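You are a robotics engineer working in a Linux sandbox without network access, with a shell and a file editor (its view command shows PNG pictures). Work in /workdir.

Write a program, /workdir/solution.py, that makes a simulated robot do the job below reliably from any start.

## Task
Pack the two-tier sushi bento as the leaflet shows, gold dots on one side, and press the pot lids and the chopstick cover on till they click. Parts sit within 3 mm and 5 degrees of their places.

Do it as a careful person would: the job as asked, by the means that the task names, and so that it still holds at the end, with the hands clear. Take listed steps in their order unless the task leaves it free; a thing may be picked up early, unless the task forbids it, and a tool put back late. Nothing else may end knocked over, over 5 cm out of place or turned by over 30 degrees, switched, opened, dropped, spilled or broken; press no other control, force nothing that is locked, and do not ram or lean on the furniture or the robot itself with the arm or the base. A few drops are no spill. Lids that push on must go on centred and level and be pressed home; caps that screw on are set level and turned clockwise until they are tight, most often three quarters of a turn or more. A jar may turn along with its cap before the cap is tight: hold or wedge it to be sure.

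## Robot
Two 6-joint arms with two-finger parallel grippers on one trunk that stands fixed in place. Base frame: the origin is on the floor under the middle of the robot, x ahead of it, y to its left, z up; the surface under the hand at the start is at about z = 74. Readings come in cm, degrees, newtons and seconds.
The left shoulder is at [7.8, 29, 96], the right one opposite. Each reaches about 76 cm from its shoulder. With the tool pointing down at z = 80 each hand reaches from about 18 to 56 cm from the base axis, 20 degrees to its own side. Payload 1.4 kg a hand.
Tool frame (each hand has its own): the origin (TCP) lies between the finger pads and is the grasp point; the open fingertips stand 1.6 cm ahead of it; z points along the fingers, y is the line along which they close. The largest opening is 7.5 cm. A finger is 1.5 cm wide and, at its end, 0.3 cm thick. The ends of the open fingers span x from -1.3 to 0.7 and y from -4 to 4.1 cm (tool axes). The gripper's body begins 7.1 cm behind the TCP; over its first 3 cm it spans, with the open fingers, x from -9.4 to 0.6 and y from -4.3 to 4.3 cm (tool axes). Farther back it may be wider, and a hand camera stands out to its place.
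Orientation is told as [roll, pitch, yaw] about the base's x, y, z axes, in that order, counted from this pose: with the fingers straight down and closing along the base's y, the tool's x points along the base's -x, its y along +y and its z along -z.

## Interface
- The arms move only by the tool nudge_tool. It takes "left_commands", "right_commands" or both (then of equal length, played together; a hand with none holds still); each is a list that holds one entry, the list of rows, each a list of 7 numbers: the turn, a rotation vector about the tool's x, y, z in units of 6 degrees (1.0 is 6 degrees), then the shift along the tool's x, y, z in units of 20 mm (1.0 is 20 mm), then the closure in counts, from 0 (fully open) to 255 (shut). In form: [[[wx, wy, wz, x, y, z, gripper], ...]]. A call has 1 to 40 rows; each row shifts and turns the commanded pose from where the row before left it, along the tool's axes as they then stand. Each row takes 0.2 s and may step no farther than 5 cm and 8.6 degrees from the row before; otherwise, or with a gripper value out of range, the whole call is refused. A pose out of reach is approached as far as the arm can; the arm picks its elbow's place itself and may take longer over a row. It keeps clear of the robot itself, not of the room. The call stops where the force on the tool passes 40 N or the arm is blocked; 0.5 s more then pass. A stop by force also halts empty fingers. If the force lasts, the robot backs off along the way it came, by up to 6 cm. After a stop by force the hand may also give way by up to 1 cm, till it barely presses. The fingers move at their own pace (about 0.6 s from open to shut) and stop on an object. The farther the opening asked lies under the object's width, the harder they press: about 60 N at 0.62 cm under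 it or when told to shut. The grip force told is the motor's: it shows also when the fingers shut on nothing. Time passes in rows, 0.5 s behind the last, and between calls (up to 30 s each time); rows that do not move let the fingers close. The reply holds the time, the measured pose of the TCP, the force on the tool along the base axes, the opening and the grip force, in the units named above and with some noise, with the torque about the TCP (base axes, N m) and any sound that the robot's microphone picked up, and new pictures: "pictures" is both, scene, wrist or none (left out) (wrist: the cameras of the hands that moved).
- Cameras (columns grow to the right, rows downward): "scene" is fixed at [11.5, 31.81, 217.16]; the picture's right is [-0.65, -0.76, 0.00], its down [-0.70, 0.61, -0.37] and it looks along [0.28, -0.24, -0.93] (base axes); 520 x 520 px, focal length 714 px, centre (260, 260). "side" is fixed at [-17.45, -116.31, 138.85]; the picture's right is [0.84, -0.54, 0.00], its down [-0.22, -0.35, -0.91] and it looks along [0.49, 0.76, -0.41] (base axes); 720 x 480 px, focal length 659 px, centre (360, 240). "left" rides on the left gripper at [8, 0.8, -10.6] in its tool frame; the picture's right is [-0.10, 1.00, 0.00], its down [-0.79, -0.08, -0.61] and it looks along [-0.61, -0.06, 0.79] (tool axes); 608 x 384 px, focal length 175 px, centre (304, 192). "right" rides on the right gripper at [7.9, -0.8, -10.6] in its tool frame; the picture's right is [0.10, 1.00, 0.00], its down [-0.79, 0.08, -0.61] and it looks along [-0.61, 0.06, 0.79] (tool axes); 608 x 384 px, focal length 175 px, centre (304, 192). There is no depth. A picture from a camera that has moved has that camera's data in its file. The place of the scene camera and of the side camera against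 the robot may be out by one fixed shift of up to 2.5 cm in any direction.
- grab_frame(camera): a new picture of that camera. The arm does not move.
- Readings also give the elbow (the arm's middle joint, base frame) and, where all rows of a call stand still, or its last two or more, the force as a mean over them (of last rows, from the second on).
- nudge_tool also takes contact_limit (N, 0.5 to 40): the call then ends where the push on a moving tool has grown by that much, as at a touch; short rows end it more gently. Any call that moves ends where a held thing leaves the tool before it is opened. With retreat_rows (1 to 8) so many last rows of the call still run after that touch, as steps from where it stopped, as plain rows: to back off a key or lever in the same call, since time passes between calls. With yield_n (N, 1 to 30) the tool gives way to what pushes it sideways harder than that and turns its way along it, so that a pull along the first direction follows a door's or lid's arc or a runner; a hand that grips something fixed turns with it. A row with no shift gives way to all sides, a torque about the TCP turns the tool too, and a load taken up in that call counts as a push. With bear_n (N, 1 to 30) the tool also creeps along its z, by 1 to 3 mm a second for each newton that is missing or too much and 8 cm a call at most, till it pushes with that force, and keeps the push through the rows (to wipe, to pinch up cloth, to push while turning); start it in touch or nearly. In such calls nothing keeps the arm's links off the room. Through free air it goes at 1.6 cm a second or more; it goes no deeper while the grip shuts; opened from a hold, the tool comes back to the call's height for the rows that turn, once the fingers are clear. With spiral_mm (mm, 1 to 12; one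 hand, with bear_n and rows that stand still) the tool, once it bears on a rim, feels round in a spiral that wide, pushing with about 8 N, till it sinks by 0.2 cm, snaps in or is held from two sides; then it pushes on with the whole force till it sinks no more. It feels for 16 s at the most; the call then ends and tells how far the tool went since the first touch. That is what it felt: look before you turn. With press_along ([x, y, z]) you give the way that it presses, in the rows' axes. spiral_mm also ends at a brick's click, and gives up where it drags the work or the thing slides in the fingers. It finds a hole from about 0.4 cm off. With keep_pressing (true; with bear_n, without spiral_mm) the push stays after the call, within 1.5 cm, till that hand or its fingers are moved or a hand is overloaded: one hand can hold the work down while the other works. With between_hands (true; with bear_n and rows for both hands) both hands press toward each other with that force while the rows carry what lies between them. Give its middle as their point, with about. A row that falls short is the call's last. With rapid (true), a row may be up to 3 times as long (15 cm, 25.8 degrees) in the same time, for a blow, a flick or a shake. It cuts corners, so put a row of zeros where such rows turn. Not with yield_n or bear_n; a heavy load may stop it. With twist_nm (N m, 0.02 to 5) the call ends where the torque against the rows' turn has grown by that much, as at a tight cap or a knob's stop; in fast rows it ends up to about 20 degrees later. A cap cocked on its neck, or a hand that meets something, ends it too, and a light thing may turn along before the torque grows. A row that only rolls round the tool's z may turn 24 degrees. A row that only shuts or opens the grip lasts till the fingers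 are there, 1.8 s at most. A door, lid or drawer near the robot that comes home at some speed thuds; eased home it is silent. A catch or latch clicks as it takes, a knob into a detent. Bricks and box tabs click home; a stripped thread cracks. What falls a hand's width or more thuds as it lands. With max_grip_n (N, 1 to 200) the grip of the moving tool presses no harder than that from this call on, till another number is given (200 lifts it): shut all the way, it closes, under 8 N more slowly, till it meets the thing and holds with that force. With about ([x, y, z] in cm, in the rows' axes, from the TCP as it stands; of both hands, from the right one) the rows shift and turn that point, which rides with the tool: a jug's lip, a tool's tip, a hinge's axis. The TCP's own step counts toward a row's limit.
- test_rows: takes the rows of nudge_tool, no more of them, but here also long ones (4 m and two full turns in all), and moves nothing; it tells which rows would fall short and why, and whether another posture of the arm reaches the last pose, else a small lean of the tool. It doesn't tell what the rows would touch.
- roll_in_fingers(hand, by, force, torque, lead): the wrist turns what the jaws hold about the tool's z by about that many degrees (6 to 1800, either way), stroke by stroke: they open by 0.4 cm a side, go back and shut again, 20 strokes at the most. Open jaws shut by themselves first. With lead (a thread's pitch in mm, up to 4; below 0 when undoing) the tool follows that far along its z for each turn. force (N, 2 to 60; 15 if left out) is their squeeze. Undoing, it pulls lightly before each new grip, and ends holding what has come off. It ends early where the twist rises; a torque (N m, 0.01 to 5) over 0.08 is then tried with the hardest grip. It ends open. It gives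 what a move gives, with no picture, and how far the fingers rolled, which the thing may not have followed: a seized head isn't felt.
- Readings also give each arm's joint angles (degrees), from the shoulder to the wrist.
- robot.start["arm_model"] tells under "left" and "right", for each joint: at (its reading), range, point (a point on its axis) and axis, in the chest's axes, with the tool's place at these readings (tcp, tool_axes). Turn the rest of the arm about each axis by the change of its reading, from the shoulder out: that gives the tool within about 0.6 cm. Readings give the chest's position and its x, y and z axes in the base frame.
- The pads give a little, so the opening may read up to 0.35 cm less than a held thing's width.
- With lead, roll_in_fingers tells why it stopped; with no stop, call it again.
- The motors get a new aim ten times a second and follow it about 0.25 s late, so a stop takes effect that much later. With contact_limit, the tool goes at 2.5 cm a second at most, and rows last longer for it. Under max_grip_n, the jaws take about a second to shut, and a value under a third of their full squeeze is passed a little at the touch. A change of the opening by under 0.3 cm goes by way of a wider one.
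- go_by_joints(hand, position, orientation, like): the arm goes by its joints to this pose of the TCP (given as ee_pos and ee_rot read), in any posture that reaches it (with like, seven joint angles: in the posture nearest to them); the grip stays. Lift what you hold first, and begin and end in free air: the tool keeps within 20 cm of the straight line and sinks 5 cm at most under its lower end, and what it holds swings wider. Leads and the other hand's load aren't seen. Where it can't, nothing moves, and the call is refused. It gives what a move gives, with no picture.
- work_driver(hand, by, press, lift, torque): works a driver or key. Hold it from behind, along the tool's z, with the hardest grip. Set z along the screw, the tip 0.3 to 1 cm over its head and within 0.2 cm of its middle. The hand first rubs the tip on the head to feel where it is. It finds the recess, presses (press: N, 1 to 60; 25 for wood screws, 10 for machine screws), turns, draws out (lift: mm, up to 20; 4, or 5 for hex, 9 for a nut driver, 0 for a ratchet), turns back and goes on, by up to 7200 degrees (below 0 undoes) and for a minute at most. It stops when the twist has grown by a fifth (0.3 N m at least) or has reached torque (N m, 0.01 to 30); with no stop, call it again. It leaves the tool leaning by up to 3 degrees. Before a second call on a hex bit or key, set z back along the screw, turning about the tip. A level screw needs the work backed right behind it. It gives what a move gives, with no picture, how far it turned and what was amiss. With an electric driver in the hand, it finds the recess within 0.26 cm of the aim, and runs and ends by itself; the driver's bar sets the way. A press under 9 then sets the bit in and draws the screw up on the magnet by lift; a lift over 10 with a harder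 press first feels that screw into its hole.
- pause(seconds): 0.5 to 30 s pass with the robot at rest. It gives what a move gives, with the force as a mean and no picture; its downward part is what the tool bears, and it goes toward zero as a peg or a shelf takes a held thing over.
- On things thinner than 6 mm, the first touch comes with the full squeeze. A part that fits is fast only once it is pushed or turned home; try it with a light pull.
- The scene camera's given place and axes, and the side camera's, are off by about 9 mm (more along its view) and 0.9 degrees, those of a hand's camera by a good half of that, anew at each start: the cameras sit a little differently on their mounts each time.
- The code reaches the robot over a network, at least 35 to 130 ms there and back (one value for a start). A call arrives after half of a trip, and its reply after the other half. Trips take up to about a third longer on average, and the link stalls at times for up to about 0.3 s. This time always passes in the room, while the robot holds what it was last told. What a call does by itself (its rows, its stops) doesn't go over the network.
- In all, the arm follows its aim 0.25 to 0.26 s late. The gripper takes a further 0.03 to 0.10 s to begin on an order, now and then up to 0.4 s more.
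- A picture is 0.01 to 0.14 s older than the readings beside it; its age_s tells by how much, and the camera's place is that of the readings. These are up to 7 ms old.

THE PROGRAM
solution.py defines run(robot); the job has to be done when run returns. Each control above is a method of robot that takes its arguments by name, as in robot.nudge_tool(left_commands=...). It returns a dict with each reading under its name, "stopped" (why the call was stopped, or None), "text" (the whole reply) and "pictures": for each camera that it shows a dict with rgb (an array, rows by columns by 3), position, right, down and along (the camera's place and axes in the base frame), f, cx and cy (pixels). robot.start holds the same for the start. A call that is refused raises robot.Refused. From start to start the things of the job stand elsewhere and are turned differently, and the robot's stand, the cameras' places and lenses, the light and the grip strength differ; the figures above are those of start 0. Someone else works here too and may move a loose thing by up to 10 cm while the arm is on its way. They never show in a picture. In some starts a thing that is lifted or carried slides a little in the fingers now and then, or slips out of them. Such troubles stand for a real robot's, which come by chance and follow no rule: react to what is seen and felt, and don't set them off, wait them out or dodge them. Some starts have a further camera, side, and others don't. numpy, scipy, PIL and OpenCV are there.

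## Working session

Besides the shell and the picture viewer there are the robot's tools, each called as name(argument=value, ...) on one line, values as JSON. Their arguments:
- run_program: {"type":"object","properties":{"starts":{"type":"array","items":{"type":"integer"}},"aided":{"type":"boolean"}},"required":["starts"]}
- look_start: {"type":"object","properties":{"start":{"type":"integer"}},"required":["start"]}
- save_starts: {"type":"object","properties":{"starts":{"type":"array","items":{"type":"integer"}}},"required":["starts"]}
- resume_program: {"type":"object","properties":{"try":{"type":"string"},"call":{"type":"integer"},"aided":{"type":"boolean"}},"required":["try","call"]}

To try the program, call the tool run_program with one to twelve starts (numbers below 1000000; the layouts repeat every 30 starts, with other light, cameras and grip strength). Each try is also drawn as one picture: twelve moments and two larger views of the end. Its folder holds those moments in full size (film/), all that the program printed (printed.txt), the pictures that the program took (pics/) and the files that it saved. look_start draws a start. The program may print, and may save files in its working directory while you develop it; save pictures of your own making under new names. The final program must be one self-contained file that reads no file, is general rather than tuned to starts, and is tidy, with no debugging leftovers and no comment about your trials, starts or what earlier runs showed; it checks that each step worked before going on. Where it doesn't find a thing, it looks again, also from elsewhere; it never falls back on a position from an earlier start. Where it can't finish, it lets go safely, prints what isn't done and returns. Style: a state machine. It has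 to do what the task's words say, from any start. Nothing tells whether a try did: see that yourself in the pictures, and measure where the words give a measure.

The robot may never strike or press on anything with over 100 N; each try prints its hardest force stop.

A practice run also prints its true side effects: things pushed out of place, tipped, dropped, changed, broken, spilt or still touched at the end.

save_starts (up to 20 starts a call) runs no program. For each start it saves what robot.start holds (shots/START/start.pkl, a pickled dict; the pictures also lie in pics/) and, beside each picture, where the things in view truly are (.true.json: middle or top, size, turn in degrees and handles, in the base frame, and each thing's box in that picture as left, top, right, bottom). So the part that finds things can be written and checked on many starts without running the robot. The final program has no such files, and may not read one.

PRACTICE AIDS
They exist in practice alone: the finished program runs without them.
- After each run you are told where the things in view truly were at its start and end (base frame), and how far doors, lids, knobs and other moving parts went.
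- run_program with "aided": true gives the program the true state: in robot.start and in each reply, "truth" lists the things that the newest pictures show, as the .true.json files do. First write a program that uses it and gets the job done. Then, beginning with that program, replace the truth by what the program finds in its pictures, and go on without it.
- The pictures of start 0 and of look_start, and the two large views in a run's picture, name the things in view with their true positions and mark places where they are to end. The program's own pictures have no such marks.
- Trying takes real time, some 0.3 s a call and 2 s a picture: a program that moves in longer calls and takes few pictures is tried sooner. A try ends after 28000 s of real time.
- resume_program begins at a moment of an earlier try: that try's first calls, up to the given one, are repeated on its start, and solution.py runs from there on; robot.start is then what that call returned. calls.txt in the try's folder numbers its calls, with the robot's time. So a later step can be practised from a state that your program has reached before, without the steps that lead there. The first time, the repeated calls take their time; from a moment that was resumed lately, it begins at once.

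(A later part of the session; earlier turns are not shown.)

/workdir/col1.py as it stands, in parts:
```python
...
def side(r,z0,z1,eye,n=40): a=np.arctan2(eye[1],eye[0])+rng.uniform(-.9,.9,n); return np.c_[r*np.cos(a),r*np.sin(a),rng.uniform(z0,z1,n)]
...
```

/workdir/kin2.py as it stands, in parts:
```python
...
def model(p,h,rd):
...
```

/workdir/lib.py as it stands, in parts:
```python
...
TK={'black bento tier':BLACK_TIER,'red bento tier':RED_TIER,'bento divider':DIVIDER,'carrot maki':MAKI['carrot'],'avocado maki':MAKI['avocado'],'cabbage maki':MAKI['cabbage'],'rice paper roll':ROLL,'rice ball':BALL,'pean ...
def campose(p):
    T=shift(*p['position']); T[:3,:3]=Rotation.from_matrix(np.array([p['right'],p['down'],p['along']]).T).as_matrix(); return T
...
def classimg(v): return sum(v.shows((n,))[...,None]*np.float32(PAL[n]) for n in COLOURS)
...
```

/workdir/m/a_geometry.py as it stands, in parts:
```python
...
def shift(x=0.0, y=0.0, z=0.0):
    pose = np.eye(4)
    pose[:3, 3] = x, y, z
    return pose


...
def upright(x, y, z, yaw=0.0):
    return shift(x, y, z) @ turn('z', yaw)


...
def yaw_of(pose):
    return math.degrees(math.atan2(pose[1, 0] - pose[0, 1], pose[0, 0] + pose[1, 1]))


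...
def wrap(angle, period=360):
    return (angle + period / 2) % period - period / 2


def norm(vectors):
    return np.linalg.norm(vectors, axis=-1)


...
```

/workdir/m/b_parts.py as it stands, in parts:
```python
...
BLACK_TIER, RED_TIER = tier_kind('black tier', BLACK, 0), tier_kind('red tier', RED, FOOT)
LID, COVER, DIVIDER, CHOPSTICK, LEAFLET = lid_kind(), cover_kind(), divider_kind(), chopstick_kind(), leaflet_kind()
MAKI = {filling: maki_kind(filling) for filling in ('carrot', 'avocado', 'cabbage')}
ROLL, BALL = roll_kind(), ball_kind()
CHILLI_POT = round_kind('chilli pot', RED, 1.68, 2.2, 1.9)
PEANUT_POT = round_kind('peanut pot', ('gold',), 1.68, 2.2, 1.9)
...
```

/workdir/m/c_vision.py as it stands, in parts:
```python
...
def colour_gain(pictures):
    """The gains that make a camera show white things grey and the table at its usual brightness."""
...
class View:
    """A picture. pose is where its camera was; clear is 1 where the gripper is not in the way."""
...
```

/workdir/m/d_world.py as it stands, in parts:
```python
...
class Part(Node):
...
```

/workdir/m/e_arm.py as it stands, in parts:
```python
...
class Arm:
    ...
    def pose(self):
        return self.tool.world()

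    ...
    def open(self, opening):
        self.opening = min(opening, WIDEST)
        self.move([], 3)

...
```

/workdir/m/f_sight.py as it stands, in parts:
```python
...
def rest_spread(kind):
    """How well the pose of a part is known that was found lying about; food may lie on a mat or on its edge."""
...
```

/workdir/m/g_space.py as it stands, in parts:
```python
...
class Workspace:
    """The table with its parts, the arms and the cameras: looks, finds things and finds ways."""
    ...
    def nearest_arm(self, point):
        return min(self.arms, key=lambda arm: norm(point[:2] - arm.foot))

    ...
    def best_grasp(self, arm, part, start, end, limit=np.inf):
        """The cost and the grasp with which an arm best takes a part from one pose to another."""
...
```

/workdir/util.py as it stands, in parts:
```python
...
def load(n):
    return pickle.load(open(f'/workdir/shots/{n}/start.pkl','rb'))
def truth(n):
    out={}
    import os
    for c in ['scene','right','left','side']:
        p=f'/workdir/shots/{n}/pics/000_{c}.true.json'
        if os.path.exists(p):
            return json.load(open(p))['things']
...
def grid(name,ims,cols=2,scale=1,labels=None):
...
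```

View /workdir/v/a.png

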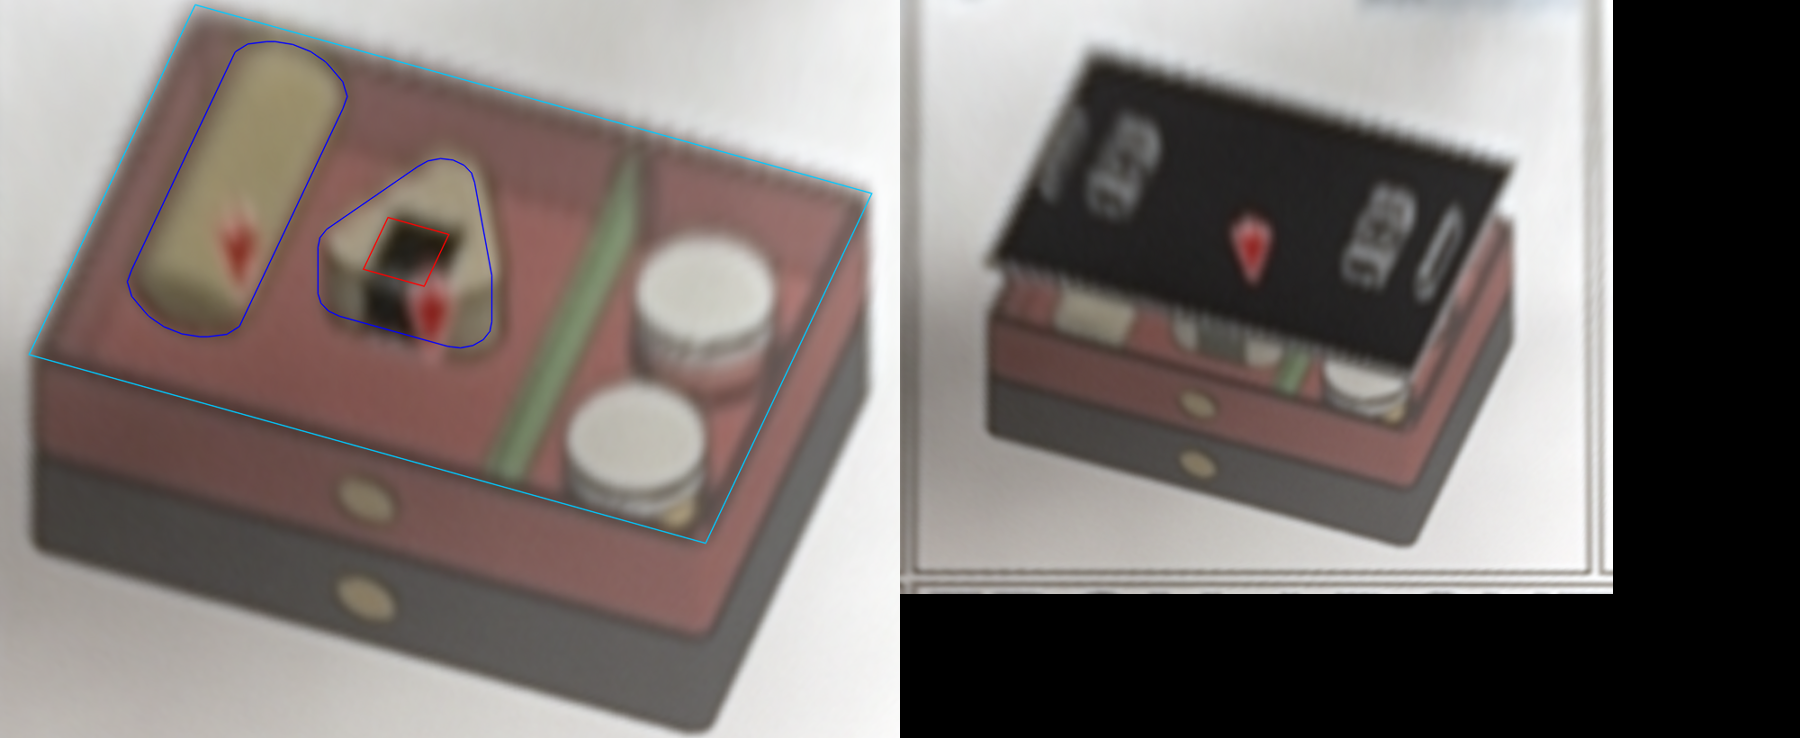

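```bash
cd /workdir && cat > feas.py <<'E'
from lib import *
import lib
lib.log=lambda *a:None
class R: pass
def world(n):
    r=R(); r.start=load(n); sp=Workspace(r); 
    seen=set(); T={}
    for m in (n,n+30):
        try: tt=truth(m)
        except Exception: continue
        if m==n or len(tt or [])>len(best): best=tt
    for t in best:
        k=TK.get(t['name'])
        if k is None: continue
        Part(sp.model,k,upright(*t['centre'][:2],t['foot_top_z'][0] if t['tilt']<3 else 74.3,t['yaw']),rest_spread(k))
    return sp
if __name__=='__main__':
  import sys
  for n in map(int,sys.argv[1:]):
    sp=world(n); P=sp.model.parts; get=lambda k:[p for p in P if p.kind is k]
    B=get(BLACK_TIER)[0].world(); Rr=B@shift(z=3.6); t0=time.time()
    steps=[(DIVIDER,B@upright(-3.25,0,.3,90)),(DIVIDER,B@upright(3.25,0,.3,90))]+[(MAKI[f],B@shift(x,y,.3)) for f,x in zip(MAKI,(-6.5,0,6.5)) for y in(2.8,-2.8)]+[(RED_TIER,Rr),(DIVIDER,Rr@upright(3.25,0,.9,90)),(CHILLI_POT,Rr@shift(6.5,2.8,.9)),(PEANUT_POT,Rr@shift(6.5,-2.8,.9)),(ROLL,Rr@shift(-6.3,0,.9)),(BALL,Rr@shift(-.6,0,.9)),(LID,Rr@shift(z=4.2))]
    done=[]; s=''
    for k,seat in steps:
        c=[p for p in get(k) if p not in done]
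        if not c: s+=' %s:?'%k.name[:3]; continue
        p=min(c,key=lambda p:norm(p.pose[:2,3]-sp.right.foot)); done.append(p)
        r=[sp.best_grasp(a,p,p.world(),seat)[0] for a in sp.arms]
        if min(r)<20: s+=' %s:%s%.0f'%(k.name[:3],'RL'[int(np.argmin(r))],min(r))
        else:
            r=[sp.best_grasp(a,p,p.world(),p.world())[0] for a in sp.arms]
            s+=' %s:%s'%(k.name[:3],'XXX' if min(r)>30 else '~'+'rl'[int(np.argmin(r))])
        p.pose=seat
    print(n,'%.0f'%yaw_of(B),s,'%.0fs'%(time.time()-t0),flush=True)
E
export OMP_NUM_THREADS=1; (python3 feas.py $(seq 0 14) > /tmp/f0 2>&1 & python3 feas.py $(seq 15 29) > /tmp/f1 2>&1; wait); cat /tmp/f0 /tmp/f1
```

```text
0 -85  div:L2 div:L4 car:R1 car:L1 avo:L3 avo:~l cab:R5 cab:~l red:R1 div:L5 chi:R4 pea:R0 ric:~l ric:~l lid:R2 1s
1 -87  div:R1 div:R2 car:~l car:XXX avo:R1 avo:~l cab:~l cab:~l red:R1 div:R2 chi:R1 pea:R0 ric:R2 ric:R0 lid:R2 1s
2 -90  div:R0 div:R0 car:R1 car:R2 avo:~l avo:XXX cab:R4 cab:XXX red:R1 div:R0 chi:~r pea:R1 ric:R2 ric:R1 lid:R2 1s
3 -95  div:R0 div:R0 car:R1 car:R4 avo:R0 avo:R0 cab:R1 cab:~l red:R1 div:R1 chi:R0 pea:R0 ric:R1 ric:R2 lid:R2 1s
4 -92  div:R1 div:R1 car:R0 car:L1 avo:R0 avo:L3 cab:R4 cab:~l red:R1 div:R1 chi:R0 pea:R1 ric:XXX ric:L3 lid:R2 1s
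5 -91  div:R0 div:R0 car:R1 car:R1 avo:R1 avo:R2 cab:~l cab:~l red:R1 div:R0 chi:R2 pea:~r ric:R1 ric:R0 lid:R2 1s
6 -84  div:R0 div:R0 car:R1 car:L0 avo:L2 avo:L1 cab:~l cab:~l red:R0 div:R1 chi:R0 pea:R0 ric:L4 ric:~l lid:R2 1s
7 -91  div:R1 div:R1 car:R0 car:L2 avo:R3 avo:L3 cab:R1 cab:R4 red:R1 div:R2 chi:R0 pea:R0 ric:XXX ric:L3 lid:R2 1s
8 -88  div:L1 div:L3 car:R0 car:L0 avo:L1 avo:L1 cab:R1 cab:R1 red:R1 div:R3 chi:R1 pea:R0 ric:L5 ric:L2 lid:R2 1s
9 -93  div:R0 div:R0 car:R1 car:R2 avo:R1 avo:R1 cab:R1 cab:~r red:R1 div:R0 chi:R1 pea:~r ric:XXX ric:R1 lid:R2 1s
10 -90  div:R0 div:R0 car:R3 car:L3 avo:R1 avo:R5 cab:R1 cab:R1 red:R1 div:R0 chi:R1 pea:R1 ric:R2 ric:R0 lid:R2 1s
11 -89  div:R1 div:R1 car:L1 car:L0 avo:R0 avo:R1 cab:R1 cab:L4 red:R1 div:R1 chi:R0 pea:R0 ric:XXX ric:R1 lid:R1 1s
12 -90  div:R0 div:R1 car:L1 car:L0 avo:R1 avo:L2 cab:R1 cab:R2 red:R1 div:R1 chi:R0 pea:R0 ric:R1 ric:XXX lid:R2 1s
13 -94  div:R0 div:R0 car:R1 car:R2 avo:R1 avo:R2 cab:R1 cab:XXX red:R1 div:R0 chi:XXX pea:R0 ric:R1 ric:R1 lid:R2 1s
14 -86  div:R0 div:R0 car:R2 car:XXX avo:R2 avo:~l cab:R1 cab:R1 red:R1 div:R0 chi:R0 pea:R0 ric:R1 ric:R1 lid:R2 1s
15 -86  div:R0 div:R0 car:L3 car:XXX avo:R1 avo:~l cab:R1 cab:XXX red:R1 div:R1 chi:R0 pea:R3 ric:R1 ric:R1 lid:R2 1s
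16 -88  div:R1 div:R2 car:R1 car:R3 avo:R1 avo:~l cab:R1 cab:XXX red:R1 div:R3 chi:R3 pea:R0 ric:~l ric:R1 lid:R2 1s
17 -94  div:R0 div:R0 car:R1 car:XXX avo:R4 avo:~l cab:R1 cab:R2 red:~r div:R0 chi:R1 pea:R0 ric:~r ric:R1 lid:R2 1s
18 -91  div:R1 div:R2 car:R4 car:R4 avo:R1 avo:XXX cab:~l cab:~l red:R1 div:R3 chi:R1 pea:R0 ric:XXX ric:~l lid:R3 1s
19 -90  div:R1 div:R0 car:R1 car:L2 avo:R1 avo:R2 cab:R4 cab:R5 red:R1 div:R0 chi:R1 pea:R0 ric:R1 ric:R1 lid:R2 1s
20 -88  div:R0 div:R0 car:R2 car:L2 avo:R1 avo:L5 cab:~l cab:~l red:R1 div:R0 chi:R1 pea:R1 ric:R4 ric:R0 lid:R2 1s
21 -95  div:R0 div:R0 car:R1 car:XXX avo:R1 avo:~l cab:R2 cab:~l red:R1 div:R0 chi:XXX pea:R0 ric:R3 ric:R1 lid:R2 1s
22 -93  div:L1 div:R1 car:L1 car:L2 avo:L1 avo:L0 cab:R0 cab:L1 red:R0 div:R1 chi:R0 pea:R0 ric:L1 ric:L1 lid:R2 1s
23 -80  div:L1 div:R2 car:L0 car:L2 avo:L1 avo:L1 cab:L3 cab:L2 red:R1 div:R2 chi:R0 pea:R0 ric:L1 ric:R1 lid:R2 1s
24 -90  div:R0 div:R0 car:R1 car:~r avo:R1 avo:R2 cab:R1 cab:~l red:R3 div:R0 chi:R1 pea:R0 ric:XXX ric:R3 lid:R2 1s
25 -102  div:R1 div:R2 car:R1 car:R1 avo:L4 avo:L3 cab:~l cab:~l red:R1 div:R2 chi:R1 pea:R0 ric:L3 ric:R0 lid:R2 2s
26 -87  div:R0 div:R0 car:R1 car:~r avo:R1 avo:R1 cab:R1 cab:R5 red:R3 div:R0 chi:R0 pea:R1 ric:R3 ric:R1 lid:R2 2s
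27 -84  div:XXX div:R1 car:L1 car:L1 avo:L1 avo:L1 cab:R1 cab:R1 red:R1 div:R1 chi:R0 pea:R1 ric:L2 ric:R1 lid:R2 1s
28 -91  div:L1 div:L3 car:R1 car:L1 avo:L3 avo:L4 cab:R4 cab:L4 red:R1 div:L3 chi:R0 pea:R0 ric:XXX ric:R0 lid:R2 1s
29 -90  div:R0 div:R0 car:R1 car:R2 avo:~l avo:~l cab:R1 cab:~l red:R1 div:R1 chi:R1 pea:R0 ric:~r ric:R3 lid:R2 1s
```

```bash
cd /workdir && cat > feas2.py <<'E'
from feas import *
for n in range(30):
    sp=world(n); s=''
    for p in sp.model.parts:
        a=sp.nearest_arm(p.pose[:3,3]); d=p.pose[:2,3]-a.foot
        if norm(d)>60 and min(sp.best_grasp(a,p,p.world(),p.world())[0] for a in sp.arms)>30 or norm(d)>67:
            s+=' | %s %s %.1f (%.0f,%.0f,%.1f) yaw-bearing %.0f'%(p.kind.name,a.side[0],norm(d),*p.pose[:3,3],wrap(yaw_of(p.pose)-np.degrees(np.arctan2(d[1],d[0]))))
    if s: print(n,s)
E
OMP_NUM_THREADS=1 python3 feas2.py
```

```text
0  | avocado maki l 67.8 (69,5,74.3) yaw-bearing -137
1  | carrot maki l 74.6 (78,10,74.0) yaw-bearing 32 | cabbage maki l 68.7 (73,16,74.0) yaw-bearing 102
2  | avocado maki l 69.2 (74,18,74.0) yaw-bearing 70 | cabbage maki r 69.9 (70,-1,74.0) yaw-bearing -27 | chilli pot r 67.6 (61,-70,74.0) yaw-bearing 137
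4  | rice paper roll l 62.4 (63,5,74.3) yaw-bearing -2
6  | cabbage maki l 67.0 (71,15,74.0) yaw-bearing 118
7  | rice paper roll l 66.7 (72,20,74.0) yaw-bearing -163
9  | rice paper roll r 73.5 (74,-2,74.0) yaw-bearing 9 | peanut pot r 67.2 (43,-86,74.0) yaw-bearing 167
13  | cabbage maki l 74.2 (76,5,74.0) yaw-bearing 41 | chilli pot r 73.2 (68,-68,74.0) yaw-bearing -167
14  | carrot maki r 69.1 (68,-0,74.0) yaw-bearing -100
15  | carrot maki l 69.8 (70,2,74.0) yaw-bearing 38 | cabbage maki l 73.1 (76,9,74.0) yaw-bearing -131
16  | cabbage maki l 71.1 (76,20,74.0) yaw-bearing -56
17  | red tier r 67.8 (66,-62,74.0) yaw-bearing 123 | carrot maki l 71.4 (72,3,74.0) yaw-bearing 6
18  | avocado maki l 69.1 (75,22,74.0) yaw-bearing 57 | rice paper roll l 73.1 (77,13,74.0) yaw-bearing -160
21  | carrot maki l 69.4 (71,7,74.0) yaw-bearing -64 | chilli pot r 72.4 (66,-70,74.0) yaw-bearing -123
24  | rice paper roll l 65.1 (67,7,74.3) yaw-bearing -22
26  | carrot maki r 68.6 (69,-4,74.0) yaw-bearing 170
```

```bash
cd /workdir && cat > sc1.py <<'E'
from lib import *
import sys
from PIL import Image
ims=[]
for r in sys.argv[1:]:
    f=sorted(glob.glob(f'runs/{r}/pics/*scene.png'))[0]; rgb=np.array(Image.open(f))[...,:3]
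    st=int(r.split('start')[1]); p=pickle.load(open(f'runs/{r}/replies.pkl','rb'))[0][2]['pictures']['scene']; p['rgb']=rgb
    v=View(p,colour_gain([p]),campose(p)); ims+=[np.clip(v.rgb,0,255),classimg(v)]
grid('a',ims,4)
E
OMP_NUM_THREADS=1 python3 sc1.py 010_start1 010_start7; grep -v REPLY runs/010_start1/log.txt | head
```

```text
   3 found leaflet [  0.24  59.65  -0.95 -87.5 ]
   3 found black tier [  0.93  43.9  -43.7   86.96]
   3 found lid [  0.77  43.6  -43.1   90.96]
   3 found black tier [  0.88  54.7  -20.75  94.52]
   3 real time 4.468513488769531 cpu 1.853730277
```

View /workdir/v/a.png

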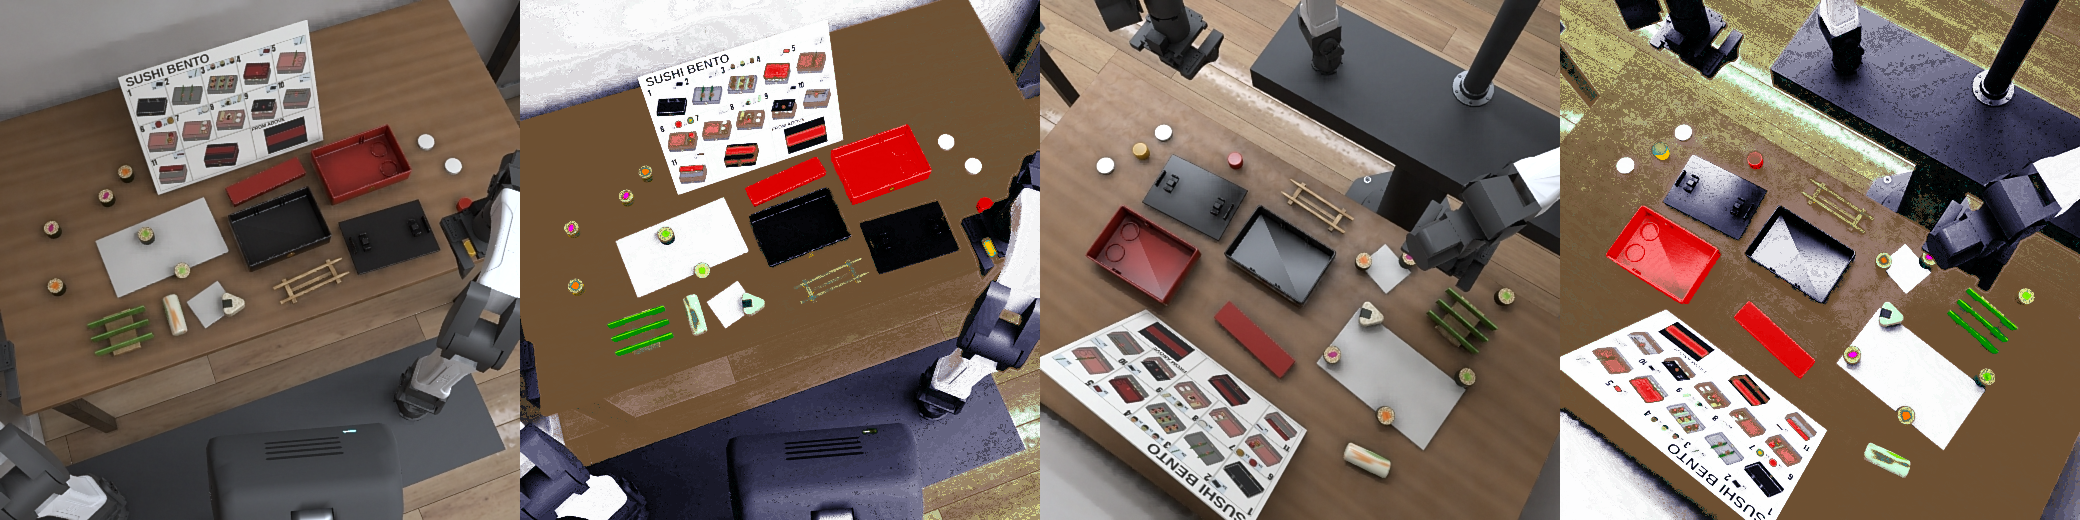

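```bash
cd /workdir && ls runs/010_start1/pics runs/010_start7/pics | head -30; cat runs/010_start1/calls.txt | cut -c1-150; python3 - <<'E'
import pickle,numpy as np
np.set_printoptions(precision=2,suppress=True)
L=pickle.load(open('/workdir/runs/010_start7/replies.pkl','rb'))
for n,a,o in L[1:4]: print(n,o['right_ee_pos'],o['left_ee_pos'],o['right_joint angles'])
E
```

```text
runs/010_start1/pics:
000_left.json
000_left.png
000_right.json
000_right.png
000_scene.json
000_scene.png
000_side.json
000_side.png
004_scene.json
004_scene.png

runs/010_start7/pics:
000_left.json
000_left.png
000_right.json
000_right.png
000_scene.json
000_scene.png
000_side.json
000_side.png
004_scene.json
004_scene.png
007_right.json
007_right.png
009_right.json
009_right.png
012_right.json
012_right.png
014_right.json
1 4.1 s nudge_tool
2 8.2 s nudge_tool
3 8.3 s grab_frame
nudge_tool [7.77, -50.08, 99.29] [31.68, 10.6, 96.23] [-84.9, -14.9, 0.0, 113.6, 71.3, 90.1, -0.3]
nudge_tool [7.76, -50.08, 99.29] [7.82, 50.0, 99.23] [-84.9, -14.9, 0.0, 113.6, 71.3, 90.1, -0.3]Traceback (most recent call last):
  File "<stdin>", line 4, in <module>
KeyError: 'right_ee_pos'
```

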